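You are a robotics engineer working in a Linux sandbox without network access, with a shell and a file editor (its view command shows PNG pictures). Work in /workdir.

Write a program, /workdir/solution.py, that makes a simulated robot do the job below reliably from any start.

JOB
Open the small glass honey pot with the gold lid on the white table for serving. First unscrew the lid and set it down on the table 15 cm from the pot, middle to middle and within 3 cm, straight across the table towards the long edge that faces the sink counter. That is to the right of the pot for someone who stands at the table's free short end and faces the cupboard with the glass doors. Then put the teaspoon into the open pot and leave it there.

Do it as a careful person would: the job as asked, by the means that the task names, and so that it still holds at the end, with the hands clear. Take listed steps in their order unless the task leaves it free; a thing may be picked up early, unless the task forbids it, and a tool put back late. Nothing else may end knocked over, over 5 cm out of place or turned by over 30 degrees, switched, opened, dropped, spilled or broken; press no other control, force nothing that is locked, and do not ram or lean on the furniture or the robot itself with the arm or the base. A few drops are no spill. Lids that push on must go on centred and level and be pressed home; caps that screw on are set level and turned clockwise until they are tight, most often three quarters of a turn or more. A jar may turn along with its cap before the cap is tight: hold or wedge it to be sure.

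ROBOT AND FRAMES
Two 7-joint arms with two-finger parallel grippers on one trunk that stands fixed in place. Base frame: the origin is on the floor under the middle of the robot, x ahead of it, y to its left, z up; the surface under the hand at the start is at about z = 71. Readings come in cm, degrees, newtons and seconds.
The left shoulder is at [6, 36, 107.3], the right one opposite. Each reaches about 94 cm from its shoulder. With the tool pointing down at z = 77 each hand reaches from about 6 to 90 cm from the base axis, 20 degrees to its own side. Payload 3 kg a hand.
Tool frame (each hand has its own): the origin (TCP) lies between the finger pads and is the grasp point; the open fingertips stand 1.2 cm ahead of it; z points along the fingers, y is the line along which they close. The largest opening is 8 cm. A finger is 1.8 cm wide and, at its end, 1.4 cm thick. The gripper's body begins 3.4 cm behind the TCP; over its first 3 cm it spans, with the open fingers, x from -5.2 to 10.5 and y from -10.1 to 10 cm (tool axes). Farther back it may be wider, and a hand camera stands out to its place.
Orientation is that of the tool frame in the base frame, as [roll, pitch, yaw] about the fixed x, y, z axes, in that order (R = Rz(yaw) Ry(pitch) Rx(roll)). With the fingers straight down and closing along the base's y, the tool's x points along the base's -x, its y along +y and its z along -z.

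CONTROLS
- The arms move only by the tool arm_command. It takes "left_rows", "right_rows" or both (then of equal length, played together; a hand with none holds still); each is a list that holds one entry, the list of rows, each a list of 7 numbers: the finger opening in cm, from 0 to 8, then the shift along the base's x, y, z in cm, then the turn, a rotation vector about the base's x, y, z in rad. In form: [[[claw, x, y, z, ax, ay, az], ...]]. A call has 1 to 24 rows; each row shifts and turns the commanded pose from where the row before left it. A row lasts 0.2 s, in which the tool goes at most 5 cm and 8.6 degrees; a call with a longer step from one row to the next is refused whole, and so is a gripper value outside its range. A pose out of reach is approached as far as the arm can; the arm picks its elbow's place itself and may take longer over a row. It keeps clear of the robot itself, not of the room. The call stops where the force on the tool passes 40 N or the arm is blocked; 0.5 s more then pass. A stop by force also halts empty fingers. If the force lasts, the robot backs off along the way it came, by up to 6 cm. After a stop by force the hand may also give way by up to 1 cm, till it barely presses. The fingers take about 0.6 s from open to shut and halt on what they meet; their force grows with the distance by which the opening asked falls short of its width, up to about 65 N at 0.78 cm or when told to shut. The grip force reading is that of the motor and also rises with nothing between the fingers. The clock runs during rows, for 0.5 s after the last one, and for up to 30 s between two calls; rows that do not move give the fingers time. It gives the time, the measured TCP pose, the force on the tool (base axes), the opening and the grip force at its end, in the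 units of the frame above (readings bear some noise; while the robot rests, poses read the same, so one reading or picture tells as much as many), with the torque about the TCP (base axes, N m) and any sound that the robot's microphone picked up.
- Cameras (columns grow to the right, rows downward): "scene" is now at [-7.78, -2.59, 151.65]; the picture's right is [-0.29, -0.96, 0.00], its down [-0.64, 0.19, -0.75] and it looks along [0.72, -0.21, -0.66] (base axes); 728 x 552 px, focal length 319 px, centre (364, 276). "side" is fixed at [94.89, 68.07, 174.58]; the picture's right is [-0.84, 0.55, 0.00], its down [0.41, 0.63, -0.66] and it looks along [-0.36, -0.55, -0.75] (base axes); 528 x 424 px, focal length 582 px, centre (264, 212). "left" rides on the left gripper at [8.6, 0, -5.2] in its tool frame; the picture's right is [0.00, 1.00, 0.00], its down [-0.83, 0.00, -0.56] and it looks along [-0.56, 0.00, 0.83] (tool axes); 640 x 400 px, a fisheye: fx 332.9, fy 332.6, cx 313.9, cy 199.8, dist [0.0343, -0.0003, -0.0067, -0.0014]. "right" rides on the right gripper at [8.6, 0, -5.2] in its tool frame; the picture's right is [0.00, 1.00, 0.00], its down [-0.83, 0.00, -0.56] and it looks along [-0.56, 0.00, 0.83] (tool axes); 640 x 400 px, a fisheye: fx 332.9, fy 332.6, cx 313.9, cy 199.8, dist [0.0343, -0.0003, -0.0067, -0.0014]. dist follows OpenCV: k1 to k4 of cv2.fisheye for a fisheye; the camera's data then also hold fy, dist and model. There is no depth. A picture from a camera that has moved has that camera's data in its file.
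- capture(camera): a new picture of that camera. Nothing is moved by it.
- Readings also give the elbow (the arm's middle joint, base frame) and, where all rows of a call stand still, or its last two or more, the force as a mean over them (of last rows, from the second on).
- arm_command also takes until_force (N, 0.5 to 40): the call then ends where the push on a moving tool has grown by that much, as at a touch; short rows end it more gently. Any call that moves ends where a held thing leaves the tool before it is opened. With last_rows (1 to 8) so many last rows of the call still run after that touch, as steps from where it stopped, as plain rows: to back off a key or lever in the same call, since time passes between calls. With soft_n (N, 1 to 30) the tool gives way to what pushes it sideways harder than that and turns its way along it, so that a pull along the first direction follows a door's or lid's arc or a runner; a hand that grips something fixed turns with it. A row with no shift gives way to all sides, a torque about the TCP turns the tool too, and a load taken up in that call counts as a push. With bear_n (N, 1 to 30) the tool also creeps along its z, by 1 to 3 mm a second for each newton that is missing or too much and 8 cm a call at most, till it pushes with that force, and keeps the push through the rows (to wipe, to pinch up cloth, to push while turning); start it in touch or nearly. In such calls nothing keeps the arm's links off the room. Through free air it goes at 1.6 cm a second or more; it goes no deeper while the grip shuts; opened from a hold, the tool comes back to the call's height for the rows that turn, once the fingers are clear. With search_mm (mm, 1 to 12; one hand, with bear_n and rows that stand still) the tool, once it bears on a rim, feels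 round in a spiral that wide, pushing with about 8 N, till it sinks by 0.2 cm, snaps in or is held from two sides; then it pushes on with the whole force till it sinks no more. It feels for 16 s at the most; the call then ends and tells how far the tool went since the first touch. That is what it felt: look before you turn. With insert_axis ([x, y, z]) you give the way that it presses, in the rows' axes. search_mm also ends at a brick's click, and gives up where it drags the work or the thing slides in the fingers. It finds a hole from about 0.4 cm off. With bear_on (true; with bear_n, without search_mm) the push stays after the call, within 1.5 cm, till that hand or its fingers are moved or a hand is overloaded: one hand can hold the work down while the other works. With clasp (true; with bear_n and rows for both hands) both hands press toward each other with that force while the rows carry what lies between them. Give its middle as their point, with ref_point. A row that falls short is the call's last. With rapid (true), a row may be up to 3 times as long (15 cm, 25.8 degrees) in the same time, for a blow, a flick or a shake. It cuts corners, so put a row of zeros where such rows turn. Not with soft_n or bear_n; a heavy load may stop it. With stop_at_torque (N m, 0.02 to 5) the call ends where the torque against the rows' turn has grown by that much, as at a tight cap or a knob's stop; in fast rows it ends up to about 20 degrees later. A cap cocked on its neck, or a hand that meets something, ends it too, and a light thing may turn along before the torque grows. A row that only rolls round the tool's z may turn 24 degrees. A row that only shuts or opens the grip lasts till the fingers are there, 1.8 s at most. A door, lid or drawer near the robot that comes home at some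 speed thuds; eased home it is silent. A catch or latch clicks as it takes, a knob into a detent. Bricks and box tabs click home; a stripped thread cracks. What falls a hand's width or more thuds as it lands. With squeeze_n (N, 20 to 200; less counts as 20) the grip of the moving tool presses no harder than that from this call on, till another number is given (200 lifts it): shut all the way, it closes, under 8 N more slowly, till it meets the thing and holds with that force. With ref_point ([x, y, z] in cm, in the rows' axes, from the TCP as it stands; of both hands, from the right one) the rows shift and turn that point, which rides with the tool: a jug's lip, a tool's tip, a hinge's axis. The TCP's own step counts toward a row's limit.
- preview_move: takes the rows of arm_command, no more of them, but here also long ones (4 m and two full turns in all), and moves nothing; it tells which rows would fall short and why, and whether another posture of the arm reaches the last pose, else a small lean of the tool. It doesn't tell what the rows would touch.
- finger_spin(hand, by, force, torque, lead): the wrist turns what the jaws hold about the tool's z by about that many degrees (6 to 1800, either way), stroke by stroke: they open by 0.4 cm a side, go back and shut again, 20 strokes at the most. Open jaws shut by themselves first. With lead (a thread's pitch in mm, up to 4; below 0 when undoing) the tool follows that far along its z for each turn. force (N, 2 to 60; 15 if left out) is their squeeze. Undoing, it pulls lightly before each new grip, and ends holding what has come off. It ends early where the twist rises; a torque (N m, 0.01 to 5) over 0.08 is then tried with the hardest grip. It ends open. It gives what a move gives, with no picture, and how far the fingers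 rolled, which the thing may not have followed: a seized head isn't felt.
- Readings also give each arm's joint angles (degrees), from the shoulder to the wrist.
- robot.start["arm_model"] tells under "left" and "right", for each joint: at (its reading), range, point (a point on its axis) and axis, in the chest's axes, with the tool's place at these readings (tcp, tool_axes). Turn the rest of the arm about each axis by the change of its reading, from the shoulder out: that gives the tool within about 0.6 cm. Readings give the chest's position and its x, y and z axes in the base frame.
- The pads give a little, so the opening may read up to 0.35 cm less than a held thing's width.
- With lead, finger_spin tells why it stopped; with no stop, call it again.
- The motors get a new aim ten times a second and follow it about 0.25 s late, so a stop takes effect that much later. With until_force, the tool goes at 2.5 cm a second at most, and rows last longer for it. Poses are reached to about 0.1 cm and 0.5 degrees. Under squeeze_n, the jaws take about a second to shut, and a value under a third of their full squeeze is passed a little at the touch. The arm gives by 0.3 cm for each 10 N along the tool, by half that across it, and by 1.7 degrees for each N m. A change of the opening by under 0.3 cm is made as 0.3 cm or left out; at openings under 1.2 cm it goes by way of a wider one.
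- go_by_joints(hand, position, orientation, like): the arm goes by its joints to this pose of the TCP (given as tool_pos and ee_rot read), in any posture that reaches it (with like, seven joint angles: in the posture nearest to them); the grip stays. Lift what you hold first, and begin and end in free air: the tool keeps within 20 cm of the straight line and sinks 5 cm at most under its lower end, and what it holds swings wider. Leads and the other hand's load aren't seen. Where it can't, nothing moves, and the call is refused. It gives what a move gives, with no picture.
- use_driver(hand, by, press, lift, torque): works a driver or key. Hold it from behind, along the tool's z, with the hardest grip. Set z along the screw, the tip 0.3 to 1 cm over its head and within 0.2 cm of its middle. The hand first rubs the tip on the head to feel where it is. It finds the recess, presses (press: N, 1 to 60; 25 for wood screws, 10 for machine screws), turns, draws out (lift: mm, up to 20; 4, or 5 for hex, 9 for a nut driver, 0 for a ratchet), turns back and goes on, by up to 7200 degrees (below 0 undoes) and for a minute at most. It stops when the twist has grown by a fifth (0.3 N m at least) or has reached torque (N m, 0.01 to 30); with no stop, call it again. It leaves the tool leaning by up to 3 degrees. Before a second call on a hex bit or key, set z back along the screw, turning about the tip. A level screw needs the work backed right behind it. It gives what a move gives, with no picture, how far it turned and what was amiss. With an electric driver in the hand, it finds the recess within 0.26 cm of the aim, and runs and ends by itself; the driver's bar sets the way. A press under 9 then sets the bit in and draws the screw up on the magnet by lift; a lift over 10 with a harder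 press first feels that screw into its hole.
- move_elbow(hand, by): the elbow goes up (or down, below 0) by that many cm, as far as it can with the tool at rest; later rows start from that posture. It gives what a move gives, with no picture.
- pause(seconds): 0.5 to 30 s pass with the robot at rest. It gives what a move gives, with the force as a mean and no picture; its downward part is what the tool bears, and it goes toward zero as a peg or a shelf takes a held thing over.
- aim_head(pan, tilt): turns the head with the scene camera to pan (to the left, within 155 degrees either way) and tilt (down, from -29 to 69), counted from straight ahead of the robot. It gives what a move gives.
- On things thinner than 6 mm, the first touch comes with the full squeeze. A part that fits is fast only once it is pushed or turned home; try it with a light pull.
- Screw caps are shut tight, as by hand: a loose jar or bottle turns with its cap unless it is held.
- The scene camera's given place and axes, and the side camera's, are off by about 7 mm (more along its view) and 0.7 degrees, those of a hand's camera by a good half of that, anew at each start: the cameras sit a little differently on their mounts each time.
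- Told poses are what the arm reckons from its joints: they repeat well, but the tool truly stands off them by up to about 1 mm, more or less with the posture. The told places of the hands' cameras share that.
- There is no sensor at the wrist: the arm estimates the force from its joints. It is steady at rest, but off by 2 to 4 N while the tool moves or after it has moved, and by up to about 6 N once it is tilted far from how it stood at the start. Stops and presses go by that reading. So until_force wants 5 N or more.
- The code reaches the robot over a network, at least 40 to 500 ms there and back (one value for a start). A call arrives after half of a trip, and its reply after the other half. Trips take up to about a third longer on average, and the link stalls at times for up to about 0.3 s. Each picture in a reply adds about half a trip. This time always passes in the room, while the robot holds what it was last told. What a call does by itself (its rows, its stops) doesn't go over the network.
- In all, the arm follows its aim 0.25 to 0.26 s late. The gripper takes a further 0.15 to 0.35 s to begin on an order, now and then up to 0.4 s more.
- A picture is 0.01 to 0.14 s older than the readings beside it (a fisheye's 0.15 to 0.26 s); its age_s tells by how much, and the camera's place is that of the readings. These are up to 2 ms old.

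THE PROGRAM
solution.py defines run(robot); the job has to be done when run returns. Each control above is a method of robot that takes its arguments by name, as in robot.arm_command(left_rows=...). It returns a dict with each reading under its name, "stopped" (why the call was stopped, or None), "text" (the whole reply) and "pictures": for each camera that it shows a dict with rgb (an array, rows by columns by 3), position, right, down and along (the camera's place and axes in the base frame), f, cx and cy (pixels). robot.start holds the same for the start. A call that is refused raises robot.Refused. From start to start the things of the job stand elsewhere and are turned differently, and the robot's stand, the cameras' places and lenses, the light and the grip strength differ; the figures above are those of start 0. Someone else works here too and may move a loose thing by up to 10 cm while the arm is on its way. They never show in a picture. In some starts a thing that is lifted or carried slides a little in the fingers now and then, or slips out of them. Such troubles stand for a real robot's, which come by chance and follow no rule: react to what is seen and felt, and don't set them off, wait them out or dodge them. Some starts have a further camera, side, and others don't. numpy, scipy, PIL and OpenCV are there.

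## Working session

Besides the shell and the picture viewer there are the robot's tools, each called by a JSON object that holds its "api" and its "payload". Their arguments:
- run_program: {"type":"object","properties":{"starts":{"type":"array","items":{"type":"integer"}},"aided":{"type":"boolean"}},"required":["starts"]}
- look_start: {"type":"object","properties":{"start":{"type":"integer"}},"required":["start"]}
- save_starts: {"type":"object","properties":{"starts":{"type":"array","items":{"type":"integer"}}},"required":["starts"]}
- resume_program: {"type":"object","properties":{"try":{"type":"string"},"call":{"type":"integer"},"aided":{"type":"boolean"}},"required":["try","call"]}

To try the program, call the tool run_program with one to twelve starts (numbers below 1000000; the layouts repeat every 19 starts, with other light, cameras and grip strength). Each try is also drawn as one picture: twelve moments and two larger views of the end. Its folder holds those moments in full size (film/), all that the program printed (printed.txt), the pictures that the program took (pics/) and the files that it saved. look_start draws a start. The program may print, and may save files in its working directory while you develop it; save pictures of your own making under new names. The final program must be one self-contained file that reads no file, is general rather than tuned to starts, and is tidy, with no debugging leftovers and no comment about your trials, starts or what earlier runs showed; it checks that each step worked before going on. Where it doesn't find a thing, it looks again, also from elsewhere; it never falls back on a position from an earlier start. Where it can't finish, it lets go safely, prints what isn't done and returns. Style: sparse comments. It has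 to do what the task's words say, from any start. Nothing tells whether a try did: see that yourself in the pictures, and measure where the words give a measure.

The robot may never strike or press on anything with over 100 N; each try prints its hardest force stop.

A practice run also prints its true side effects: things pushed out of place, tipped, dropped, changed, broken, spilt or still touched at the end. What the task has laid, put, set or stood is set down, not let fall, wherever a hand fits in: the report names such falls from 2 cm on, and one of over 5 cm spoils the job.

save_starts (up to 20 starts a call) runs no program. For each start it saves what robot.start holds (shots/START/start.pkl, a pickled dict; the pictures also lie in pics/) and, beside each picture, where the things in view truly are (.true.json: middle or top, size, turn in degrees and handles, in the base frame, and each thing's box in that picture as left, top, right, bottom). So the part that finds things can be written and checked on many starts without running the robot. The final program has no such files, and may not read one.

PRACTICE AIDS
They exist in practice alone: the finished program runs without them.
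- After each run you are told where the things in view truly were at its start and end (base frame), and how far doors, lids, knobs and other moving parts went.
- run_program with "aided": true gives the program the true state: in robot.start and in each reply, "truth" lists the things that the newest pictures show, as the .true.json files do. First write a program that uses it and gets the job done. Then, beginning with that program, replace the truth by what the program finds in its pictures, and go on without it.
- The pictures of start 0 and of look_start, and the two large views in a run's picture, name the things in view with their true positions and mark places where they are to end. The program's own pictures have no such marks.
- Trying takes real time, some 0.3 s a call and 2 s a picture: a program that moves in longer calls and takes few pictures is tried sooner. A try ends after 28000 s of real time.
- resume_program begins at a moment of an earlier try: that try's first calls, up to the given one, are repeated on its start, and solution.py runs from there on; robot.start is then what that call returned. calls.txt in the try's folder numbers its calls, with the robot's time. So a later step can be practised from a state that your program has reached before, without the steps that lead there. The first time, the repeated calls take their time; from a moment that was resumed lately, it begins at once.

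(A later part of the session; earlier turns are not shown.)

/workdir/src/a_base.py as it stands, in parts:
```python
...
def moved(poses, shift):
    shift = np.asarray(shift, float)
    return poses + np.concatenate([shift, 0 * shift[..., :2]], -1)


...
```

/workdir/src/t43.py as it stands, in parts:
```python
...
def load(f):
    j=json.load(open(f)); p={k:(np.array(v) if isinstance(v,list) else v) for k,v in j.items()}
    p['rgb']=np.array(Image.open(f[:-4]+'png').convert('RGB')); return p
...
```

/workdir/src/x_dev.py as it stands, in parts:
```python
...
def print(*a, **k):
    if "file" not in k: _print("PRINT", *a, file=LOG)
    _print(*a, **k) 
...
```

```bash
cd /workdir/src; cat d_plan.py
```

```text
# Spheres (x, y, z, radius) in the tool's axes: slab, motor, camera and its strut, flange and its tabs.
HAND = np.array([[x, y, z, 2.0] for x, z in ((0, -5.5), (-0.8, -8.3), (0.8, -8.3)) for y in np.linspace(-8.3, 8.3, 7)]
                + [[-3.4, 0, -6.3, 1.9], [9.2, 0, -6.7, 2.1], [5.5, 0, -8.5, 1.3]]
                + [[0, 0, -13, 4.5], [0, 0, -17.5, 4.5], [0, -6, -12.4, 3.1], [0, 6, -12.4, 3.1]])
# From the middle of the wrist: x towards the elbow or the hand, y towards the side on which the forearm bulges.
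FOREARM = np.array([[38, 0, 0, 6.5], [30, 0, 0, 6], [22, 0, 0, 5.8], [14, 2, 0, 5], [7, 1, 0, 4.5],
                    [13, 6.5, 0, 3.8], [6.5, 8, 0, 4.2], [0, 7.5, 0, 5.3]])
WRIST = np.array([[0, -1, 0, 5.6], [4.4, 0, 0, 5.3], [8.8, 0, 0, 4.6], [8.8, 0, -4.5, 4.2]])
LEANS = [-20, 0, 20, 35, 48]
POSTURES = [[0, 25, 0, 105, 0, 55, 0], [0, 40, 0, 100, 130, 55, 0], [0, 40, 0, 100, -130, 55, 0]]
CLUTTER_TOP, STAGE_Z, USABLE = TABLE + 13, TABLE + 30, 20.0
Plan = namedtuple("Plan", "cost side path joints index")
Load = namedtuple("Load", "name width level turns lifts spheres")
LID = Load("lid", 2 * LID_R, 0.25, [-45, 0, 45], [2.0, 12.0], [[x, 0, 0.6, 1.5] for x in (-1.4, 1.4)])
NECK = Load("pot", 5.3, 8.5, [0], [1.5], [[0, 0, z, POT_R] for z in (3.5, 7)])


def fingers(opening):
    y = np.asarray(opening, float)[..., None] / 2
    y = np.array([-1, 1] * 2) * (y + [0.7, 0.7, 1.4, 1.4])
    return np.stack(np.broadcast_arrays(0.0, y, [0.4, 0.4, -2, -2], [0.9, 0.9, 1.3, 1.3]), -1)


def joined(*parts):
    lead = np.broadcast_shapes(*[np.shape(part)[:-2] for part in parts])
    return np.concatenate([np.broadcast_to(part, lead + np.shape(part)[-2:]) for part in parts], -2)


def placed(spheres, p, R):
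    centres = p[..., None, :] + spheres[..., :3] @ np.swapaxes(R, -1, -2)
    return np.concatenate([centres, np.broadcast_to(spheres[..., 3:], centres.shape[:-1] + (1,))], -1)


def links(arm, q):
    """Spheres for the forearm and the wrist at these joint angles."""
    _, R, points, axes = arm.fk(q.reshape(-1, 7))
    wrist, z = points[:, 4], R[..., 2]
    out = unit(points[:, 6] - wrist)
    bulge = np.cross(z, out) * np.sign(arm.shoulder[1])
    back = axes[:, 4] * np.sign((axes[:, 4] * (points[:, 3] - wrist)).sum(1, keepdims=True))
    spheres = joined(placed(FOREARM, wrist, np.stack([back, bulge, z], -1)),
                     placed(WRIST, wrist, np.stack([out, bulge, z], -1)))
    return spheres.reshape(*q.shape[:-1], -1, 4)


def body(arm, q):
    return joined(links(arm, q), placed(HAND, *arm.fk(q)[:2])[0])


def spans(steps):
    """The lengths and the angles of steps between poses."""
    return np.linalg.norm(steps[..., :3], axis=-1), np.linalg.norm(steps[..., 3:], axis=-1)


def finely(paths, step=5.0, turn=20.0):
    parts = [paths[..., :1, :]]
    for k in range(paths.shape[-2] - 1):
        a, b = paths[..., k:k + 1, :], paths[..., k + 1:k + 2, :]
        length, angle = spans(b - a)
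        n = math.ceil(max(length.max() / step, angle.max() / turn, 1))
        parts.append(a + (b - a) * np.arange(1, n + 1)[:, None] / n)
    return np.concatenate(parts, -2)


def staging(poses):
    """Poses above the given ones that are high and near enough to swing to and from."""
    xy = poses[..., :2] * np.minimum(1, 74 / gap(poses, (0, 0)))[..., None]
    return pose(xy, STAGE_Z, poses[..., 3], poses[..., 4])


def staged(*keys):
    keys = np.broadcast_arrays(*keys)
    return np.stack([staging(keys[0]), *keys], -2)


def crowding(clearance, wanted):
    return 3 * np.clip(1 - clearance / wanted, 0, 1) ** 2 + 20 * (clearance < 0.1) + 5 * np.maximum(-clearance, 0)


def beside(across, above):
    """Distance from an upright prism, given those from its side and from its top."""
    return np.hypot(np.maximum(across, 0), np.maximum(above, 0)) + np.minimum(np.maximum(across, above), 0)


def varied(plans, count, kind):
    """The usable plans, at most so many of each kind."""
    seen, kept = Counter(), []
    for plan in plans:
        seen[kind(plan)] += 1
        if seen[kind(plan)] <= count and plan.cost < USABLE:
            kept.append(plan)
    return kept


def pot_shape(pot):
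    return [(*pot[:2], POT_R, TABLE + LID_TOP)]


def lid_shape(lid):
    return [(*lid[:2], LID_R, TABLE + LID_H)]


def spoon_shape(spoon):
    parts = (-6, 0.9, 0.3), (-3.5, 0.9, 0.5), (-1, 0.9, 0.9), (1.5, 0.9, 1.3), (3.8, 1.5, 1.4), (5.6, 1.5, 1.4)
    return [(*(spoon[:2] + u * heading(spoon[2])[:2]), r, TABLE + h) for u, r, h in parts]


class Planner:
    def __init__(self, arms, table, grid, taken):
        self.arms, self.table, self.grid = arms, table, grid
        cells = ndimage.distance_transform_edt(~taken) if taken.any() else np.full(taken.shape, 200.0)
        self.free = cells * grid.cell - 2.5

    def room(self, pts):
        """How far points are from the clutter, seen from above."""
        i = np.rint((pts[..., :2] - self.grid.low) / self.grid.cell).astype(int)
        i = np.clip(i, 0, np.array(self.free.shape) - 1)
        return self.free[i[..., 0], i[..., 1]]

    def reach(self, pts):
        """How far points are from each shoulder, seen from above."""
        return np.array([gap(pts, arm.shoulder) for arm in self.arms.values()])

    def nearness(self, spheres, things, tcp):
        """Cost of passing the clutter and the things; one that the TCP is right over is being worked on."""
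        z, radius = spheres[..., 2], spheres[..., 3]
        cost = crowding((beside(self.room(spheres), z - CLUTTER_TOP) - radius).min((1, 2)) + 1, 4)
        clear = np.full(len(spheres), 99.0)
        for x, y, r, top in things:
            d = (beside(np.hypot(spheres[..., 0] - x, spheres[..., 1] - y) - r, z - top) - radius).min(2)
            clear = np.minimum(clear, np.where((gap(tcp, (x, y)) < 2) & (top > TABLE + 5), 99, d).min(1))
        return cost + crowding(clear, 2.5)

    def plans(self, paths, cost, things, front, sides=SIDES, other=None, most=250):
        """The paths (n, key poses, 5) that an arm can follow, best first. front: spheres for the
        fingers and what they hold. other: spheres of the other arm, if it isn't at rest."""
        fine = finely(paths, 6.0, 25.0)
        p, R = fine[..., :3], axes_of(fine)
        front = np.broadcast_to(front, (len(paths),) + front.shape[-2:])
        found = []
        for side in sides:
            arm, z = self.arms[side], R[..., 2]
            out = p - 20.7 * z - arm.shoulder
            along = (out * z).sum(-1)
            stretch = np.hypot(along, np.linalg.norm(out - along[..., None] * z, axis=-1) - 8.8).max(1)
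            rough = cost + (np.maximum(stretch - 66, 0) / 3) ** 2
            keep = np.flatnonzero(stretch < 71.5)
            keep = keep[np.argsort(rough[keep])[:20 * most]]
            if not len(keep):
                continue
            spheres = placed(joined(HAND, front[keep])[:, None], p[keep], R[keep])
            lowest = (spheres[..., :len(HAND), 2] - spheres[..., :len(HAND), 3]).min((1, 2))
            extra = self.nearness(spheres, things, p[keep]) + 50 * (lowest < TABLE + 0.2)
            them = body(self.arms[OTHER[side]], self.arms[OTHER[side]].rest) if other is None else other
            order = np.argsort(rough[keep] + extra)[:5 * most]
            for batch in np.split(order, np.arange(most, len(order), most)):
                n, to_beat = keep[batch], min([USABLE] + [plan.cost - 1 for plan in found])
                if batch[0] != order[0] and rough[n[0]] + extra[batch[0]] > to_beat:
                    break
                strain, joints = self.follow(arm, p[n], R[n])
                forearm = links(arm, joints)
                total = cost[n] + extra[batch] + strain + self.nearness(forearm, things, p[n] + 99)
                total += crowding((forearm[..., 2] - forearm[..., 3]).min((1, 2)) - TABLE, 2)
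                for i in np.flatnonzero(total < 60):
                    mine = joined(spheres[batch[i]], forearm[i]).reshape(-1, 4)
                    apart = (cdist(mine[:, :3], them[:, :3]) - mine[:, 3:] - them[:, 3]).min()
                    found.append(Plan(total[i] + crowding(apart, 2.5), side, paths[n[i]], joints[i], n[i]))
        return sorted(found, key=lambda plan: plan.cost)

    @staticmethod
    def follow(arm, p, R):
        """Tracks each path with three postures of the wrist and keeps the one with the least strain."""
        n, count = p.shape[:2]
        q = np.radians(np.tile(POSTURES, (n, 1)))
        p, R = np.repeat(p, 3, 0), np.repeat(R, 3, 0)
        q[:, 0] = arm.axis[0, 2] * np.radians(bearing(p[:, 0] - 20 * R[:, 0, :, 2] - arm.shoulder))
        Q = arm.fk(q)[1]
        q[:, 6] = np.sign(arm.axis[6] @ arm.R0[:, 2]) * np.radians(bearing(np.einsum("nij,ni->nj", Q, R[:, 0, :, 0])))
        track, fine = [], np.ones(3 * n, bool)
        for k in range(count):
            q, there = arm.ik(p[:, k], R[:, k], q, 3 if k else 14)
            fine &= there
            track.append(q)
        track = np.stack(track, 1)
        middle = (track[..., 6].max(1) + track[..., 6].min(1) - arm.low[6] - arm.high[6]) / 2
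        track[..., 6] -= 2 * np.pi * np.rint(middle / (2 * np.pi))[:, None]
        margin = np.degrees(np.minimum(track - arm.low, arm.high - track).min(1))
        low, high = np.degrees(track.min(1)), np.degrees(np.abs(track).max(1))
        strain = ((np.maximum(20 - margin, 0) / 10) ** 2).sum(1) + (np.maximum(48 - low[:, 3], 0) / 8) ** 2
        strain += (np.maximum(15 - low[:, 5], 0) / 20) ** 2 + (high[:, 2] / 40) ** 2
        strain += 99 * (~fine | (margin.min(1) < 3) | (np.abs(np.diff(track, axis=1)).max((1, 2)) > 1))
        best = 3 * np.arange(n) + strain.reshape(n, 3).argmin(1)
        return strain[best], track[best]

    def spots(self, near, things, space, step=5.0):
        """Places on the table with so much space around them, nearest first."""
        xy = Grid((35, -45), (95, 45), step).xy.reshape(-1, 2)
        clear = np.min([self.table.margin(xy), self.room(xy)] + [gap(xy, t) - t[2] for t in things], 0)
        xy = xy[clear > space]
        return xy[np.argsort(gap(xy, near))]

    def looking(self, point, z, things, earlier, aslant):
        """Plans that aim a hand's camera at a point, from above or aslant, away from the earlier pictures' places."""
        azimuth, k = choices(np.arange(0, 360, 30.0), range(3))
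        back, up = np.array([[27, 21], [24, 24], [20, 27]] if aslant else [[5, 27], [12, 27], [20, 27]])[k].T
        lean = 26 - np.degrees(np.arctan2(back, up))
        eye = pose(point + back[:, None] * heading(azimuth)[:, :2], z + up, azimuth, lean)
        cost = 0.95 * k + np.abs(azimuth - 180) / 200
        cost += sum(np.maximum(22 - gap(eye, pic["position"]), 0) / 3 for pic in earlier)
        return self.plans(staged(moved(eye, -axes_of(eye) @ [8.6, 0, -5.2])), cost, things, fingers(8))

    def opening(self, pot, goal, things):
        """Plans for the hand that holds the pot, where it stands or nearer, and the one that takes the lid off."""
        spots = self.spots(pot, things, 8)
        spots = spots[self.reach(spots).max(0) < 76]
        pairs = []
        for work in [pot[:2], *spots[:40]]:
            way = gap(work, pot)
            if way and pairs and min(pair[0] for pair in pairs) < 4.5 + 0.12 * way:
                break
            first, turn = choices(np.arange(-120, 121, 15.0), np.arange(-60, 61, 15.0) if way else [0.0])
            at = lambda xy, back, z, azimuth: pose(xy - back * heading(azimuth)[:, :2], z, azimuth, HOLD_LEAN)
            paths = staged(at(pot[:2], 12, TABLE + 18, first), at(pot[:2], 9, HOLD_Z, first),
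                           at(pot[:2], HOLD_SHORT, HOLD_Z, first), at(work, HOLD_SHORT, HOLD_Z, first + turn))
            front = joined(fingers(8), [[x, 0, HOLD_SHORT, POT_R] for x in (-4, 2)])
            tried = {}
            for hold in self.plans(paths, np.abs(turn) / 60 + (1.5 + 0.12 * way if way else 0), things, front, most=80):
                if hold.cost < 25 and len(tried) < 8 and tried.setdefault((hold.side, hold.path[-1, 3]), hold) is hold:
                    tops = self.unscrewing(hold, work, goal, things)
                    pairs += [(hold.cost + top.cost, hold, top) for top in tops[:1]]
        return sorted(pairs, key=lambda pair: pair[0])

    def unscrewing(self, hold, work, goal, things):
        ring = work + 14 * heading(np.arange(0, 360, 30))[:, :2]
        spots = np.concatenate([[goal[:2]], ring[(self.table.margin(ring) > 8) & (self.room(ring) > 6)]])
        way = finely(hold.path[2:], 2.0)
        swept = placed(joined(HAND, fingers(8), [[-4, 0, 0, POT_R]]), way[:, :3], axes_of(way)).reshape(-1, 4)
        clear = (beside(cdist(spots, swept[:, :2]) - LID_R, swept[:, 2] - TABLE - LID_H) - swept[:, 3]).min(1)
        for thing in things:
            clear = np.minimum(clear, gap(spots, thing) - thing[2] - LID_R)
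        i, begin, lean, turn = choices(np.arange(len(spots)), [-45, -30, -15], [-25, 30], [-60, 0, 60])
        azimuth = hold.path[-1, 3] + 180 * (lean > 0) + begin
        top, end = TABLE + LID_TOP + 0.2, azimuth + STROKE
        paths = staged(pose(work, top + 7, azimuth, lean), pose(work, top, azimuth, lean), pose(work, top, end, lean),
                       pose(work, top + 4, end, lean), pose(spots[i], top + 3, end + turn, lean),
                       pose(spots[i], TABLE + LID_H + 0.2, end + turn, lean))
        cost = 1.5 * (i > 0) + crowding(clear[i], 2.5) + np.abs(turn) / 200
        return self.plans(paths, cost, things + pot_shape(work), joined(fingers(7), LID.spheres), [OTHER[hold.side]],
                          body(self.arms[hold.side], hold.joints[-1]), 60)

    def carrying(self, load, start, end, things):
        """Plans that take a round thing from above and set it down elsewhere."""
        azimuth, lean, turn, height = choices(np.arange(0, 360, 15.0), [-20, 0, 20, 35], load.turns, load.lifts)
        z = TABLE + load.level + tip_drop(lean)
        take, put, lift = pose(start, z, azimuth, lean), pose(end, z, azimuth + turn, lean), UP * height[:, None]
        paths = staged(moved(take, UP * 10), take, moved(take, lift), moved(put, lift), put)
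        cost = np.abs(turn) / 200 + height / 8 + np.abs(lean - 15) / 60
        return self.plans(paths, cost, things, joined(fingers(8), load.spheres))

    def exposure(self, paths):
        """For how long these paths hold the spoon where it could bounce off the table or into the clutter."""
        fine = finely(paths)
        middle, ahead = (fine[..., :3] + axes_of(fine) @ held_point([u, 0, 1]) for u in (0, 1))
        height = middle[..., 2] - TABLE
        landings = np.array([middle, middle - 0.9 * height[..., None] * (ahead - middle)])
        space = np.minimum(self.table.margin(landings), self.room(landings) + 5).min(0)
        length, angle = spans(np.diff(fine, axis=1))
        seconds = np.maximum(length / 15, angle / 35)
        return ((np.clip(1 - space / (5 + 0.6 * height), 0, 2) ** 2 + height / 200)[:, 1:] * seconds).sum(1)

    def standing(self, spoons, pot, things, before=None):
        """Plans that take a lying spoon by the handle, carry it low, turn it upright and lower it into the pot.
        before: the cost of getting each of many spoons to lie there; these are planned more roughly."""
        rough = before is not None
        ring = pot[:2] + 15 * heading(np.arange(0, 360, 45))[:, :2]
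        ways = ([-1], [0.5], [0]) if rough else (np.arange(-1, 8), [0.1, 0.5], [-10, 0, 10])
        i, turn, k, onward, skew = choices(np.arange(len(spoons)), np.arange(-240, 241, 30.0 if rough else 15.0), *ways)
        take = spoon_grasp(spoons[i], HANDLE, skew, TAKE_LEAN)
        end = pose(pot, TABLE + POT_FLOOR + 2, take[:, 3] + turn, TAKE_LEAN - 90)
        end = moved(end, -axes_of(end) @ held_point([5, 0, 0.9]))
        low = np.where(k[:, None] < 0, take[:, :2], ring[k])
        low = pose(low, take[:, 2] + 3, take[:, 3] + 0.4 * turn * (k >= 0), TAKE_LEAN)
        via = pose(low + onward[:, None] * (end - low), TABLE + 19, (low[:, 3] + end[:, 3]) / 2, TAKE_LEAN - 45)
        paths = staged(moved(take, UP * 9), take, moved(take, UP * 3), low, via, moved(end, UP * (POT_H + 2)), end)
        cost = np.abs(turn) / 200 + np.abs(skew) / 6 + gap(low, take) / 50 + 2.5 * self.exposure(paths[:, 3:7])
        held = [[*held_point([u, 0, 1]), r] for u, r in ((-6, 0.6), (0, 0.6), (3.5, 1.3), (5.8, 1.3))]
        plans = self.plans(paths, cost + (before[i] if rough else 0), things, joined(fingers(2.6), held), most=500)
        return [plan._replace(index=i[plan.index]) for plan in plans]

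    def shifting(self, spoon, pot, things):
        """Plans that lay the spoon down where it can be taken by the handle, with the cost of that."""
        spots = self.spots(spoon, things, 8, 6.0)
        spots = spots[(self.reach(spots).min(0) < 82) & (self.table.margin(spots) > 10)][:16]
        i, yaw = choices(np.arange(len(spots)), np.arange(0, 360, 30.0))
        targets = np.column_stack([spots[i], yaw])
        later = self.standing(targets, pot, things, gap(targets, spoon) / 15) if len(targets) else []
        later = varied(varied(later, 1, lambda plan: plan.index), 6, lambda plan: yaw[plan.index])[:48]
        u, facing, skew, lean = choices([-5.6, HANDLE, -1.5, 0.8, 4.5], [0, 180], np.arange(-45, 46, 15), LEANS)
        takes = spoon_grasp(spoon, u, facing + skew, lean)
        axis = spoon[2] + skew
        lying = np.array([-6.3, -3, 0, 3.5, 5.8]) - u[:, None]
        # The held spoon may droop to either side of the fingers.
        held = (spoon[:2] + u[:, None] * heading(spoon[2])[:2])[:, None] + lying[..., None] * heading(axis)[:, None, :2]
        held = np.concatenate([held, TABLE + 1 - 0.4 * np.abs(lying[..., None])], -1)
        held = (held - takes[:, None, :3]) @ axes_of(takes)
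        front = joined(fingers(spoon_opening(u, skew)), np.concatenate([held, np.ones_like(held[..., :1])], -1))
        effort = (skew / 28) ** 2 + 1.0 * (u > 3) + 1.0 * (u < -5) + 0.4 * (u < -3)
        grasps = self.plans(staged(moved(takes, UP * 9), takes), effort, things, front, most=200)
        grasps = varied(grasps, 3, lambda plan: (plan.side, facing[plan.index], skew[plan.index]))[:24]
        if not grasps or not later:
            return []
        routes = np.array([[0, 2.2], [-9, 2.2], [9, 2.2], [-16, 2.2], [16, 2.2], [0, 12], [0, 15], [0, 18]])
        g, t, spin, route = choices([plan.index for plan in grasps], range(len(later)), [0, 1], range(len(routes)))
        aside, height = routes[route].T
        target = targets[[plan.index for plan in later]][t]
        turn = (target[:, 2] - axis[g]) % 360 - 360 * spin
        put = spoon_grasp(target, u[g], facing[g], lean[g])
        put[:, 3] = takes[g, 3] + turn
        middle = (takes[g, :2] + put[:, :2]) / 2 + aside[:, None] * heading(bearing(put - takes[g]) + 90)[:, :2]
        via = pose(middle, takes[g, 2] + height, takes[g, 3] + turn / 5, lean[g])
        lift = UP * height[:, None]
        paths = staged(moved(takes[g], UP * 9), takes[g], moved(takes[g], lift), via, moved(put, lift), put)
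        cost = 1.5 + effort[g] + np.array([plan.cost for plan in later])[t] + np.abs(turn) / 150 + height / 6
        cost += np.abs(aside) / 20 + np.clip(1 - self.table.margin(middle) / 10, 0, 3) ** 2 * 4
        return self.plans(paths, cost, things, front[g], most=400)

    def dragging(self, spoon, things):
        """Plans that press the shut fingers on an end of the spoon and slide it to where it is easier to take."""
        def hindrance(xy):
            space = np.min([self.room(xy)] + [gap(xy, thing) - thing[2] for thing in things if thing[3] > TABLE + 5], 0)
            faults = [(13 - space) / 2, (self.reach(xy).min(0) - 72) / 2, 8 - self.table.margin(xy)]
            return np.maximum(faults, 0).sum(0)

        u, way, turn, lean = choices([-5.3, 4.3], np.arange(-100, 101, 25.0), np.arange(0, 360, 15.0), LEANS)
        point = spoon[:2] + u[:, None] * heading(spoon[2])[:2]
        slide = 10 * np.sign(u)[:, None] * heading(spoon[2] + way)
        gain = hindrance(point) - hindrance(point + slide[:, :2])
        press = spoon_grasp(spoon, u, turn, lean)
        cost = 14 - np.minimum(gain, 4) + 99 * (gain < 1)
        cost += np.abs(way) / 100 + np.sin(np.radians(turn)) ** 2 + 0.5 * (u > 0)
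        return self.plans(staged(moved(press, UP * 9), press, moved(press, slide)), cost, things, fingers(0))
```

```bash
cd /workdir/src; cat a_base.py d0_grasp.py e_bot.py; cat t48.py t45.py t46.py t41.py
```

```text
"""Opens the honey pot, sets its lid down beside it and stands the teaspoon in it."""
import math
from collections import Counter, namedtuple
from contextlib import suppress

import cv2
import numpy as np
from scipy import ndimage
from scipy.optimize import least_squares
from scipy.spatial.distance import cdist
from scipy.spatial.transform import Rotation as Rot

SIDES = ("left", "right")
OTHER = {"left": "right", "right": "left"}
UP = np.array([0.0, 0.0, 1.0])

TABLE = 71.0
POT_R, POT_H, POT_FLOOR, RIM_R = 3.5, 9.6, 0.4, 2.55
LID_R, LID_H, LID_TOP, LID_AWAY = 2.87, 1.36, 9.9, 15.0


def unit(v):
    v = np.asarray(v, float)
    return v / np.linalg.norm(v, axis=-1, keepdims=True)


def heading(degrees):
    a = np.radians(degrees)
    return np.stack([np.cos(a), np.sin(a), 0 * a], -1)


def bearing(v):
    v = np.asarray(v, float)
    return np.degrees(np.arctan2(v[..., 1], v[..., 0]))


def wrap(degrees):
    return (degrees + 180) % 360 - 180


def gap(a, b):
    return np.linalg.norm(np.asarray(a, float)[..., :2] - np.asarray(b, float)[..., :2], axis=-1)


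def pose(xy, z, azimuth, lean=0.0):
    """x, y, z of the TCP, the azimuth of the hand's camera side, and the lean of the
    fingers from straight down towards that side. The jaws close level."""
    xy = np.asarray(xy, float)
    return np.stack(np.broadcast_arrays(xy[..., 0], xy[..., 1], z, azimuth, lean), -1).astype(float)


def axes_of(poses):
    side, lean = heading(poses[..., 3]), np.radians(poses[..., 4:])
    x, z = side * np.cos(lean) + UP * np.sin(lean), side * np.sin(lean) - UP * np.cos(lean)
    return np.stack([x, heading(poses[..., 3] - 90), z], -1)


def moved(poses, shift):
    shift = np.asarray(shift, float)
    return poses + np.concatenate([shift, 0 * shift[..., :2]], -1)


def ridden(xy, before, after):
    """Where a point ends that rides along with something which goes from one x, y, yaw to another."""
    turn = after[2] - before[2]
    return after[:2] + (xy - before[:2]) @ heading(np.array([turn, turn + 90]))[:, :2]


def choices(*options):
    """Every combination of the options, one flat array each."""
    return [a.ravel() for a in np.meshgrid(*options, indexing="ij")]


REST = {"left": pose((40, 44), 106, 180), "right": pose((40, -44), 106, 180)}


class Arm:
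    def __init__(self, start, side):
        model = start["arm_model"][side]
        axes = np.array(start["chest axes"], float).T
        origin = np.array(start["chest position"], float)
        self.q0 = np.radians(model["at"])
        self.low, self.high = np.radians(model["range"]).T
        self.point = np.array(model["point"], float) @ axes.T + origin
        self.axis = unit(np.array(model["axis"], float) @ axes.T)
        self.tcp = axes @ np.array(model["tcp"], float) + origin
        self.R0 = Rot.from_matrix(axes @ np.array(model["tool_axes"], float).T).as_matrix()
        self.K = np.array([np.cross(np.eye(3), a) for a in self.axis])
        self.shoulder = self.point[0]
        self.point[6] += self.axis[6] * ((self.point[5] - self.point[6]) @ self.axis[6])
        self.rest = self.ik(REST[side][:3], axes_of(REST[side]), np.radians([[0, -20, 0, 140, 0, 55, 0]]), 30)[0][0]

    def fk(self, q):
        """For rows of joint angles: the TCP, the tool's axes, the joints' points and their axes."""
        d = np.atleast_2d(q) - self.q0
        R, t = np.tile(np.eye(3), (len(d), 1, 1)), np.zeros((len(d), 3))
        points, axes = np.empty((2, len(d), 7, 3))
        for j, K in enumerate(self.K):
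            points[:, j], axes[:, j] = R @ self.point[j] + t, R @ self.axis[j]
            R = R @ (np.eye(3) + np.sin(d[:, j, None, None]) * K + (1 - np.cos(d[:, j, None, None])) * (K @ K))
            t = points[:, j] - R @ self.point[j]
        return R @ self.tcp + t, R @ self.R0, points, axes

    def ik(self, p, R, q, steps):
        """Damped least squares from the seeds q. The last joint is left unlimited."""
        low, high = self.low + 0.07, self.high - 0.07
        low[3], low[6], high[6] = math.radians(33), -99, 99
        for step in range(steps + 1):
            P, Q, points, axes = self.fk(q)
            error = np.concatenate([(p - P) / 30, Rot.from_matrix(R @ Q.transpose(0, 2, 1)).as_rotvec()], 1)
            if step == steps:
                return q, np.linalg.norm(error, axis=1) < 0.01
            J = np.concatenate([np.cross(axes, P[:, None] - points) / 30, axes], 2)
            dq = (J @ np.linalg.solve(J.transpose(0, 2, 1) @ J + 0.003 * np.eye(6), error[..., None]))[..., 0]
            q = np.clip(q + dq * np.minimum(1, 0.5 / (np.abs(dq).max(1, keepdims=True) + 1e-9)), low, high)


HOLD_Z, HOLD_LEAN, HOLD_SHORT, STROKE = TABLE + 5.5, 86.0, 0.3, 60.0
HANDLE, TAKE_LEAN = -4.1, 35.0


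def tip_drop(lean):
    """How far the fingertips' lowest corner lies under the TCP."""
    return 1.2 * np.cos(np.radians(lean)) + 0.9 * np.abs(np.sin(np.radians(lean)))


def spoon_grasp(spoon, u, turn, lean):
    """The pose with the fingertips on the table, on both sides of the lying spoon at u along it."""
    azimuth = spoon[..., 2] + turn
    back = 1.2 * np.sin(np.radians(lean)) - 0.9 * np.cos(np.radians(lean)) * np.sign(lean)
    shift = np.asarray(u)[..., None] * heading(spoon[..., 2]) - np.asarray(back)[..., None] * heading(azimuth)
    return pose(spoon[..., :2] + shift[..., :2], TABLE + tip_drop(lean), azimuth, lean)


def spoon_opening(u, skew):
    return 2.6 + 2.2 * (u > 2) + 2.2 * np.tan(np.radians(np.abs(skew)))


def held_point(points, slide=0.0, droop=0.0):
    """Points of the spoon in the tool's axes when it is held by the handle, and has slid out and drooped so much."""
    points, angle = np.asarray(points, float), np.radians(TAKE_LEAN + np.asarray(droop))
    u, v, h = points[..., 0] - HANDLE + slide, points[..., 1], points[..., 2]
    x, z = -0.9 + u * np.cos(angle) + h * np.sin(angle), 1.2 + u * np.sin(angle) - h * np.cos(angle)
    return np.stack(np.broadcast_arrays(x, -v, z), -1)


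SURVEY = {"left": pose((48, 17), 112, 180, -6), "right": pose((48, -17), 112, 180, -6)}


class Hitch(Exception):
    """A step did not go as planned."""


class Lost(Hitch):
    """A thing was looked for everywhere and not found."""


class Bot:
    """Moves the hands through poses and takes pictures with their mounting errors removed."""

    def __init__(self, robot):
        self.robot, self.now = robot, dict(robot.start)
        self.arms = {side: Arm(robot.start, side) for side in SIDES}
        self.claw = {side: min(8.0, float(self.read(side, "gripper_width"))) for side in SIDES}
        self.aim = dict(REST)
        self.shots = {side: [(robot.start["pictures"][side], *self.frame(side))] for side in SIDES}
        self.mount = {side: np.zeros(6) for side in SIDES}
        self.trail = {side: [] for side in SIDES}
        self.busy = set(SIDES)

    def call(self, name, **args):
        try:
            reply = getattr(self.robot, name)(**args)
        except self.robot.Refused as refusal:
            raise Hitch(f"{name} was refused: {refusal}") from refusal
        self.now.update(reply)
        return reply

    def read(self, side, name):
        return np.array(self.now[f"{side}_{name}"], float)

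    def frame(self, side):
        return self.read(side, "tool_pos"), Rot.from_euler("xyz", self.read(side, "ee_rot"), degrees=True).as_matrix()

    def place(self, side):
        p, R = self.frame(side)
        azimuth = self.aim[side][3] + wrap(bearing(R[:, 1]) + 90 - self.aim[side][3])
        return pose(p, p[2], azimuth, math.degrees(math.atan2(R[2, 0], -R[2, 2])))

    def holds(self, side):
        return self.read(side, "gripper_width") > 0.06

    def picture(self, side):
        pic = self.call("capture", camera=side)["pictures"][side]
        if self.claw[side] == 8 and len(self.shots[side]) < 4:
            self.shots[side].append((pic, *self.frame(side)))
            error = mount_error(self.shots[side])
            self.mount[side] = self.mount[side] if error is None else error
        return shifted(pic, *self.frame(side), self.mount[side])

    def rows(self, side, keys, step, turn, braced=False):
        way = finely(np.array([self.aim[side] if braced else self.place(side), *keys]), step, turn)
        R = axes_of(way)
        R[0] = R[0] if braced else self.frame(side)[1]
        turns = Rot.from_matrix(R[1:] @ R[:-1].transpose(0, 2, 1)).as_rotvec()
        return np.column_stack([np.full(len(turns), self.claw[side]), np.diff(way[:, :3], axis=0), turns]).tolist()

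    def play(self, side, rows, **options):
        for i in range(0, len(rows), 24):
            stopped = self.call("arm_command", **{side + "_rows": [rows[i:i + 24]]}, **options)["stopped"]
            if stopped:
                return stopped

    def go(self, side, *keys, step=3.0, turn=7.0, braced=False, **options):
        """braced: the hand is under load, so the rows start from its last aim, not from where it is."""
        stopped = self.play(side, self.rows(side, keys, step, turn, braced), **options)
        self.aim[side] = keys[-1]
        miss = np.abs(self.place(side) - keys[-1])
        if stopped or (miss > [1, 1, 1, 6, 6]).any():
            raise Hitch(stopped or f"the {side} hand fell short")

    def carry(self, side, *keys, **options):
        """Like go, for a hand that holds something; it keeps the way back."""
        for key in keys:
            self.go(side, key, **options)
            self.trail[side].append(key)
            if not self.holds(side):
                raise Hitch(f"the {side} hand has lost its hold")

    def land(self, side, key, slack=0.3):
        """Lowers the hand until it touches at about this pose; tells how far above the pose it stopped."""
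        self.go(side, moved(key, UP * (slack + 1)), step=2.0)
        for _ in range(3):
            self.play(side, self.rows(side, [moved(key, -UP * 0.6)], 0.12, 2.0), until_force=6)
            self.aim[side] = self.place(side)
            if self.aim[side][2] < key[2] + slack:
                break
        return self.aim[side][2] - key[2]

    def grip(self, side, opening):
        if opening != self.claw[side]:
            self.claw[side] = float(opening)
            self.play(side, [[self.claw[side], 0, 0, 0, 0, 0, 0]])
        self.aim[side] = self.place(side)
        self.trail[side] = [] if opening else [self.aim[side]]
        return self.read(side, "gripper_width")

    def swing(self, side, key, joints):
        angles = Rot.from_matrix(axes_of(key)).as_euler("xyz", degrees=True)
        try:
            stopped = self.call("go_by_joints", hand=side, position=key[:3].tolist(), orientation=angles.tolist(),
                                like=np.degrees(joints).tolist())["stopped"]
        except Hitch:
            return False
        self.aim[side] = key
        self.busy.add(side)
        return not stopped

    def can_follow(self, side, keys):
        rows = self.rows(side, keys, 15.0, 30.0)[:24]
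        return "every row is in reach" in self.call("preview_move", **{side + "_rows": [rows]})["text"]

    def let_go(self, side):
        self.grip(side, min(8.0, self.read(side, "gripper_width") + 1.8))

    def put_back(self, side):
        """Takes what the hand holds back along its way to where it was gripped."""
        trail = self.trail[side]
        if self.holds(side) and np.abs(self.place(side) - trail[0])[:3].max() > 0.6:
            with suppress(Hitch):
                self.go(side, *trail[:0:-1], moved(trail[0], UP * 0.4), step=1.5)
            self.play(side, self.rows(side, trail[:1], 0.2, 4.0), until_force=8)
        self.let_go(side)

    def withdraw(self, side):
        """Backs the hand away from whatever it stands at, and raises it."""
        here = self.place(side)
        if here[2] < STAGE_Z - 3:
            back = -axes_of(here)[:, 2]
            away = moved(here, back * 9 if here[4] > 70 else back * 2 if here[4] < -30 else UP * 2)
            above = pose(away, max(away[2], TABLE + 18), *away[3:])
            self.play(side, self.rows(side, [away], 1.5, 7.0))
            self.play(side, self.rows(side, [above, staging(above)], 4.0, 7.0))
import os
os.environ['OMP_NUM_THREADS']='1'; os.environ['OPENBLAS_NUM_THREADS']='1'
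from tdata import *
import sys,time
from multiprocessing import Pool
lib(globals())
D={s%19:(s,d) for s,d in surveys().items()}
cache=pickle.load(open('/tmp/tc.pkl','rb'))
def world(L):
    s,d=D[L]
    pot=np.array(d['truth']['honey jar']['centre']); sp=d['truth']['teaspoon']; sp=np.array([*sp['centre'][:2],sp['yaw']])
    T=Table.__new__(Table); T.__dict__.update(cache[s][0])
    return Planner({h:Arm(d['start'],h) for h in SIDES},T,Grid([20,-70],[140,60],.5),cache[s][1]),pot,sp
def one(a):
    L,k=a; P,pot,sp=world(L); T=P.table; rng=np.random.default_rng(L*100+k)
    th=pot_shape(pot)+lid_shape(pot+15*T.right)
    for _ in range(1000):
        q=sp+np.append(rng.uniform(5,10)*heading(rng.uniform(0,360))[:2],rng.uniform(-12,12))
        pts=np.array(spoon_shape(q))
        if T.margin(pts[:,:2]).min()>1.5 and P.room(pts[:,:2]).min()>0 and all((gap(pts,t)-pts[:,2]-t[2]).min()>0.5 for t in th): break
    best=lambda A:min([p.cost for p in A]+[99])
    a=best(P.standing(q[None],pot,th)); b=best(P.shifting(q,pot,th)) if a>12 else 99; c=best(P.dragging(q,th)) if min(a,b)>12 else 99
    return L,q,a,b,c,P.reach(pts[:,:2]).min(),P.reach(q).min(),gap(pts,pot).min()
if __name__=='__main__':
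    print(sorted(D))
    with Pool(2) as pool: R=pool.map(one,[(L,k) for L in D for k in range(20)],1)
    pickle.dump(R,open('/tmp/moved.pkl','wb'))
    print(len(R),'no grasp',sum(min(r[2:4])>=20 for r in R),'nothing',sum(min(r[2:5])>=20 for r in R))
    for r in R:
        if min(r[2:4])>=20: print(r[0],r[1],'drag %.0f nearest %.1f middle %.1f pot %.1f'%r[4:])
from t43 import *
import sys
def frame_of(p):
    C=np.array([[0,1,0],[-0.829,0,-0.559],[-0.559,0,0.829]])
    R=Rot.from_matrix(np.stack([p['right'],p['down'],p['along']],1)@C).as_matrix()
    return p['position']-R@[8.6,0,-5.2],R
def scene_of(run,spoon=None):
    fs=sorted(glob.glob(f'../runs/{run}/pics/*.json'))
    mount={};pics=[]
    for h in SIDES:
        own=[load(f) for f in fs if f.endswith(h+'.json')][:2]
        e=mount_error([(p,*frame_of(p)) for p in own]); mount[h]=np.zeros(6) if e is None else e
        pics.append(shifted(own[1],*frame_of(own[1]),mount[h]))
    pics.append([load(f) for f in fs if f.endswith('scene.json')][1])
    J=Job.__new__(Job); J.table=None
    lid=J.lid_in(pics); T=Table(pics,lid)
    get=lambda n:(lambda p:shifted(p,*frame_of(p),mount[n.split('_')[1]]))(load(f'../runs/{run}/pics/{n}.json'))
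    return pics,lid,T,get
def spoon_of(pic,T,hint):
    return max((spoon_near(pic,s,.6,6) for _,s in spoons_in([pic],T,hint,18)[:4]),key=lambda f:f[1])
if __name__=='__main__':
    pics,lid,T,get=scene_of('041_start8013')
    s0,_=spoon_of(get('017_right'),T,(82,2)); s1,sc=spoon_of(get('160_right'),T,(88,2)); print(lid,s0,s1,sc)
    grid=Grid([20,-70],[140,60],.5)
    taken=clutter(pics[:2],T,grid,pot_shape(lid)+spoon_shape(s0))
    start=next(iter(surveys().values()))['start']
    pickle.dump((T.__dict__,taken,lid,s1),open('/tmp/c8013.pkl','wb'))
    P=Planner({h:Arm(start,h) for h in SIDES},T,grid,taken)
    th=pot_shape(lid)+lid_shape(lid+15*T.right)
    for name,L in (('stand',P.standing(s1[None],lid,th)),('shift',P.shifting(s1,lid,th)),('drag',P.dragging(s1,th))):
        print(name,[round(float(p.cost),1) for p in L[:5]], L[0].side if L else '', L[0].path[2] if L else '')
    v,_=sample(pics[1],grid.at(TABLE)); im=u8(v); im[taken]=im[taken]*.5+[0,0,127]
    for x,y,r,_ in spoon_shape(s1)+th: cv2.circle(im,(int((y+70)*2),int((x-20)*2)),int(r*2),(0,255,0),1)
    cv2.imwrite('/tmp/m.png',cv2.resize(im[::-1,::-1],None,fx=3,fy=3,interpolation=0))
from tdata import *
lib(globals())
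Td,taken,pot,sp=pickle.load(open('/tmp/c8013.pkl','rb'))
T=Table.__new__(Table); T.__dict__.update(Td); grid=Grid([20,-70],[140,60],.5)
start=next(iter(surveys().values()))['start']
P=Planner({h:Arm(start,h) for h in SIDES},T,grid,taken)
th=pot_shape(pot)+lid_shape(pot+15*T.right)
arm=P.arms['right']
for u in (-5.3,0,4.3):
  for lean in (20,35,48,60,-35,-48,-60):
    out=[]
    for az in (-30,0,20,45,70):
        a=az+180*(lean<0)
        press=spoon_grasp(sp,u,a-sp[2],lean)
        path=staged(moved(press,UP*9),press,moved(press,6*heading(-140)))[None]
        f=finely(path,6.,25.); p,R=f[...,:3],axes_of(f)
        strain,j=P.follow(arm,p,R); S=placed(joined(HAND,fingers(0)),p,R); L=links(arm,j)
        out.append(f'{strain[0]:5.1f}/{P.nearness(S,th,p)[0]:4.1f}/{P.nearness(L,th,p+99)[0]:4.1f}/{(S[...,:len(HAND),2]-S[...,:len(HAND),3]).min()-71:4.1f}')
    print(u,lean,' | '.join(out))
import os
os.environ['OMP_NUM_THREADS']='1'; os.environ['OPENBLAS_NUM_THREADS']='1'
from tdata import *
import sys,time
from multiprocessing import Pool
lib(globals())
D=surveys()
cache=pickle.load(open('/tmp/tc.pkl','rb'))
cases=[(39,[72.3,3.1,149]),(39,[73.16,3.67,145]),(39,[74.7,4.1,144.8]),(41,[89.7,15.8,-11.8]),(41,[91.0,20.3,-95.2]),(41,[82.7,18,-173.3]),(41,[90.1,12.1,81]),(41,[92,15.9,171.9]),(48,[94.4,.7,-91.4]),(48,[93.4,-1.7,36]),(48,[90.3,3.4,-105.2]),(50,[92.1,10.3,-81.2]),(55,[83.5,-.3,80.7]),(56,[64.6,5.2,-163.5])]
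def pushed(sp,a,b):
    ax=heading(sp[2])[:2]; u=(a-sp[:2])@ax; tail=sp[:2]+(4.3 if u<0 else -6.5)*ax; L=np.linalg.norm(tail-a)
    for t in np.linspace(0,1,40):
        p=a+(b-a)*t; tail=p+unit(tail-p)*L
    ax=unit(tail-b)*(1 if u<0 else -1)
    return np.append(b-u*ax,bearing(ax))
def one(c):
    s,sp=c; d=D[s]; sp=np.array(sp,float)
    pot=np.array(d['truth']['honey jar']['centre'])
    grid=Grid([20,-70],[140,60],.5)
    T=Table.__new__(Table); T.__dict__.update(cache[s][0])
    P=Planner({h:Arm(d['start'],h) for h in SIDES},T,grid,cache[s][1])
    th=pot_shape(pot)+lid_shape(pot+15*T.right); msg=f'{s} pot {pot[:2]}'
    for k in range(4):
        A=P.standing(sp[None],pot,th); B=P.shifting(sp,pot,th); R=P.dragging(sp,th)
        c=min([p.cost for p in A+B]+[99]); r=R[0].cost if R else 99
        msg+=f'\n   {sp} grasp {c:.1f} rake {r:.1f}'
        if c<=r or r>=20: break
        p=R[0].path; tip=lambda q:(q[:3]+axes_of(q)[:,2]*.9)[:2]
        msg+=f' {R[0].side} {p[2]} -> {p[3,:2]}'
        sp=pushed(sp,tip(p[2]),tip(p[3]))
    return msg
with Pool(2) as pool: print('\n'.join(pool.map(one,cases,1)))
```

```bash
cd /workdir/src; python t46.py; python - <<'E'
import pickle,numpy as np
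np.set_printoptions(precision=1,suppress=True)
Td,taken,pot,sp=pickle.load(open('/tmp/c8013.pkl','rb')); print(pot,sp,Td)
R=pickle.load(open('/tmp/moved.pkl','rb'))
for r in R:
    if min(r[2:4])>=20: print(r[0],r[1],'drag %.0f nearest %.1f middle %.1f pot %.1f'%r[4:])
E
nproc
```

```text
-5.3 20 105.1/ 0.0/30.8/ 4.3 | 105.1/ 0.0/28.7/ 4.3 | 105.1/ 0.0/30.1/ 4.3 | 112.8/ 0.0/37.3/ 4.3 | 109.4/ 0.0/30.8/ 4.3
-5.3 35 105.1/ 0.0/46.1/ 2.8 | 105.2/ 0.0/23.8/ 2.8 | 104.9/ 0.0/30.9/ 2.8 | 113.6/ 0.0/ 0.0/ 2.8 | 106.2/ 0.0/ 0.0/ 2.8
-5.3 48 105.1/26.0/55.1/ 1.3 | 105.3/ 1.5/30.6/ 1.3 | 107.1/ 0.0/27.0/ 1.3 | 104.9/ 0.0/ 0.0/ 1.3 | 105.1/ 0.0/ 0.0/ 1.3
-5.3 60 105.1/44.4/58.8/-0.3 | 105.0/24.6/24.9/-0.3 | 112.1/ 0.1/39.9/-0.3 | 104.6/ 0.0/ 0.0/-0.3 | 105.1/ 0.0/ 0.0/-0.3
-5.3 -35 105.1/ 0.2/46.1/-0.4 | 105.2/ 0.0/23.8/-0.4 | 104.9/ 0.0/30.9/-0.4 | 105.2/ 0.0/ 0.3/-0.4 | 105.1/ 0.0/ 0.0/-0.4
-5.3 -48 105.4/26.0/55.1/-3.0 | 105.3/ 1.5/30.6/-3.0 | 107.1/ 0.0/26.9/-3.0 | 104.6/ 0.0/ 0.0/-3.0 | 105.1/ 0.0/ 0.0/-3.0
-5.3 -60 109.7/44.4/42.0/-5.3 | 117.7/24.6/42.6/-5.3 | 109.0/ 0.1/28.3/-5.3 | 104.6/ 0.0/ 0.0/-5.3 | 105.1/ 0.0/ 0.0/-5.3
0 20 105.1/ 0.0/37.1/ 4.3 | 105.1/ 0.1/37.4/ 4.3 | 105.1/23.0/34.3/ 4.3 | 110.1/26.7/39.4/ 4.3 | 110.5/ 1.2/27.2/ 4.3
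0 35 105.1/28.7/55.5/ 2.8 |   2.3/28.6/33.3/ 2.8 |   1.2/32.4/29.7/ 2.8 | 110.9/26.7/ 0.0/ 2.8 | 105.8/ 0.4/ 1.4/ 2.8
0 48 105.1/44.1/49.3/ 1.3 |   1.3/39.2/ 1.3/ 1.3 |   3.3/37.6/24.1/ 1.3 |   1.1/25.7/ 0.4/ 1.3 | 105.1/ 0.0/ 0.0/ 1.3
0 60 104.9/54.9/44.3/-0.3 |   1.2/50.1/36.2/-0.3 | 109.0/39.0/31.7/-0.3 |   0.7/25.3/ 0.2/-0.3 | 105.1/ 0.0/ 0.0/-0.3
0 -35 105.1/40.5/55.5/-0.4 |   2.3/28.6/33.2/-0.4 |   1.2/32.4/29.7/-0.4 |   3.9/26.7/ 0.0/-0.4 | 105.1/ 0.4/ 1.4/-0.4
0 -48 105.7/44.1/53.7/-3.0 |   2.7/39.2/ 2.2/-3.0 |   3.3/37.6/24.1/-3.0 |   1.1/25.7/ 0.4/-3.0 | 105.1/ 0.0/ 0.0/-3.0
0 -60 111.1/54.9/51.8/-5.3 | 116.5/50.1/30.2/-5.3 | 109.0/39.0/31.7/-5.3 |   0.7/25.3/ 0.2/-5.3 | 105.1/ 0.0/ 0.0/-5.3
4.3 20 105.1/26.4/47.5/ 4.3 | 105.1/23.3/43.9/ 4.3 | 104.7/30.5/41.2/ 4.3 | 108.8/39.1/42.4/ 4.3 | 111.4/39.4/34.4/ 4.3
4.3 35 105.1/34.3/44.1/ 2.8 |   0.4/34.1/25.6/ 2.8 |   0.7/40.9/25.2/ 2.8 |   4.3/46.7/ 1.1/ 2.8 | 104.3/36.0/ 0.2/ 2.8
4.3 48 103.9/44.1/34.0/ 1.3 |   0.3/44.1/ 2.6/ 1.3 |   3.7/46.0/24.1/ 1.3 |   0.2/46.3/23.0/ 1.3 |   3.6/33.0/ 0.0/ 1.3
4.3 60 104.3/50.1/32.9/-0.3 |   0.0/55.0/33.9/-0.3 | 107.3/48.2/23.5/-0.3 |   0.0/45.2/ 1.7/-0.3 |   2.7/29.6/ 0.0/-0.3
4.3 -35 105.1/40.6/44.1/-0.4 |   0.4/42.4/24.3/-0.4 |   0.7/40.9/25.2/-0.4 |   0.4/46.7/ 0.6/-0.4 | 104.0/36.0/ 0.0/-0.4
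4.3 -48 105.2/44.1/35.6/-3.0 |   2.6/44.1/25.5/-3.0 |   3.7/46.0/24.0/-3.0 |   0.2/46.3/23.0/-3.0 |   3.6/33.0/ 0.0/-3.0
4.3 -60 111.5/50.1/36.7/-5.3 | 116.3/55.0/34.2/-5.3 | 108.3/48.2/47.0/-5.3 |   0.0/45.2/ 1.7/-5.3 |   2.8/29.6/ 0.0/-5.3
[71.6 -3.8 80.2] [ 87.5  -7.1 125. ] {'angle': np.float64(-45.5), 'width': 81, 'along': array([ 0.7, -0.7, -0. ]), 'right': array([-0.7, -0.7, -0. ]), 'corner': array([82.5, 37.9,  0. ])}
1 [91.6 12.9 71.3] drag 99 nearest 88.5 middle 88.7 pot 21.7
1 [93.  15.8 71.9] drag 99 nearest 89.0 middle 89.3 pot 24.2
1 [92.3  9.6 75.7] drag 99 nearest 90.2 middle 90.3 pot 22.1
2 [  91.2   -1.  -112.1] drag 99 nearest 88.2 middle 92.1 pot 37.7
10 [ 97.4  -5.6 164.5] drag 99 nearest 91.7 middle 96.3 pot 11.8
10 [ 89.1  -0.5 171.9] drag 15 nearest 85.4 middle 90.4 pot 5.6
10 [ 92.8  -2.7 163.3] drag 99 nearest 88.6 middle 93.0 pot 7.1
10 [ 94.3  -8.7 166.9] drag 99 nearest 87.6 middle 92.4 pot 13.5
10 [ 86.9  -1.7 161.2] drag 12 nearest 83.7 middle 87.9 pot 6.6
10 [ 93.7  -3.1 169.5] drag 99 nearest 88.9 middle 93.7 pot 8.3
10 [ 97.3  -2.1 176.1] drag 99 nearest 92.3 middle 97.4 pot 9.7
12 [ 95.5  18.6 -62.1] drag 99 nearest 87.6 middle 91.2 pot 17.8
12 [ 94.   15.4 -63.6] drag 99 nearest 86.7 middle 90.4 pot 16.8
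12 [ 92.9  19.7 -54.5] drag 50 nearest 84.2 middle 88.4 pot 14.6
12 [ 93.3  14.1 -67.1] drag 99 nearest 86.5 middle 90.0 pot 16.7
12 [ 91.8   9.9 -60.4] drag 16 nearest 85.4 middle 89.7 pot 16.6
13 [  91.    18.3 -112. ] drag 15 nearest 86.0 middle 86.8 pot 14.9
14 [ 90.4   0.1 134.2] drag 99 nearest 86.6 middle 91.8 pot 16.4
14 [ 87.3  -3.5 122.6] drag 41 nearest 85.6 middle 87.5 pot 13.1
14 [ 85.6  -5.7 116.6] drag 12 nearest 84.8 middle 85.2 pot 11.4
14 [ 86.5  -2.8 131.8] drag 38 nearest 84.2 middle 87.1 pot 11.8
15 [ 96.9 -14.6  17.9] drag 99 nearest 87.5 middle 93.4 pot 26.2
15 [ 98.2 -17.9  16. ] drag 99 nearest 88.0 middle 93.9 pot 29.2
15 [ 97.4 -14.1  20.7] drag 99 nearest 88.1 middle 94.0 pot 26.6
17 [83.7 -0.8 88.9] drag 15 nearest 82.9 middle 85.3 pot 18.9
17 [84.3  2.7 68.9] drag 13 nearest 83.0 middle 85.0 pot 17.8
17 [84.7  0.  74.4] drag 36 nearest 82.8 middle 86.5 pot 19.5
2
```

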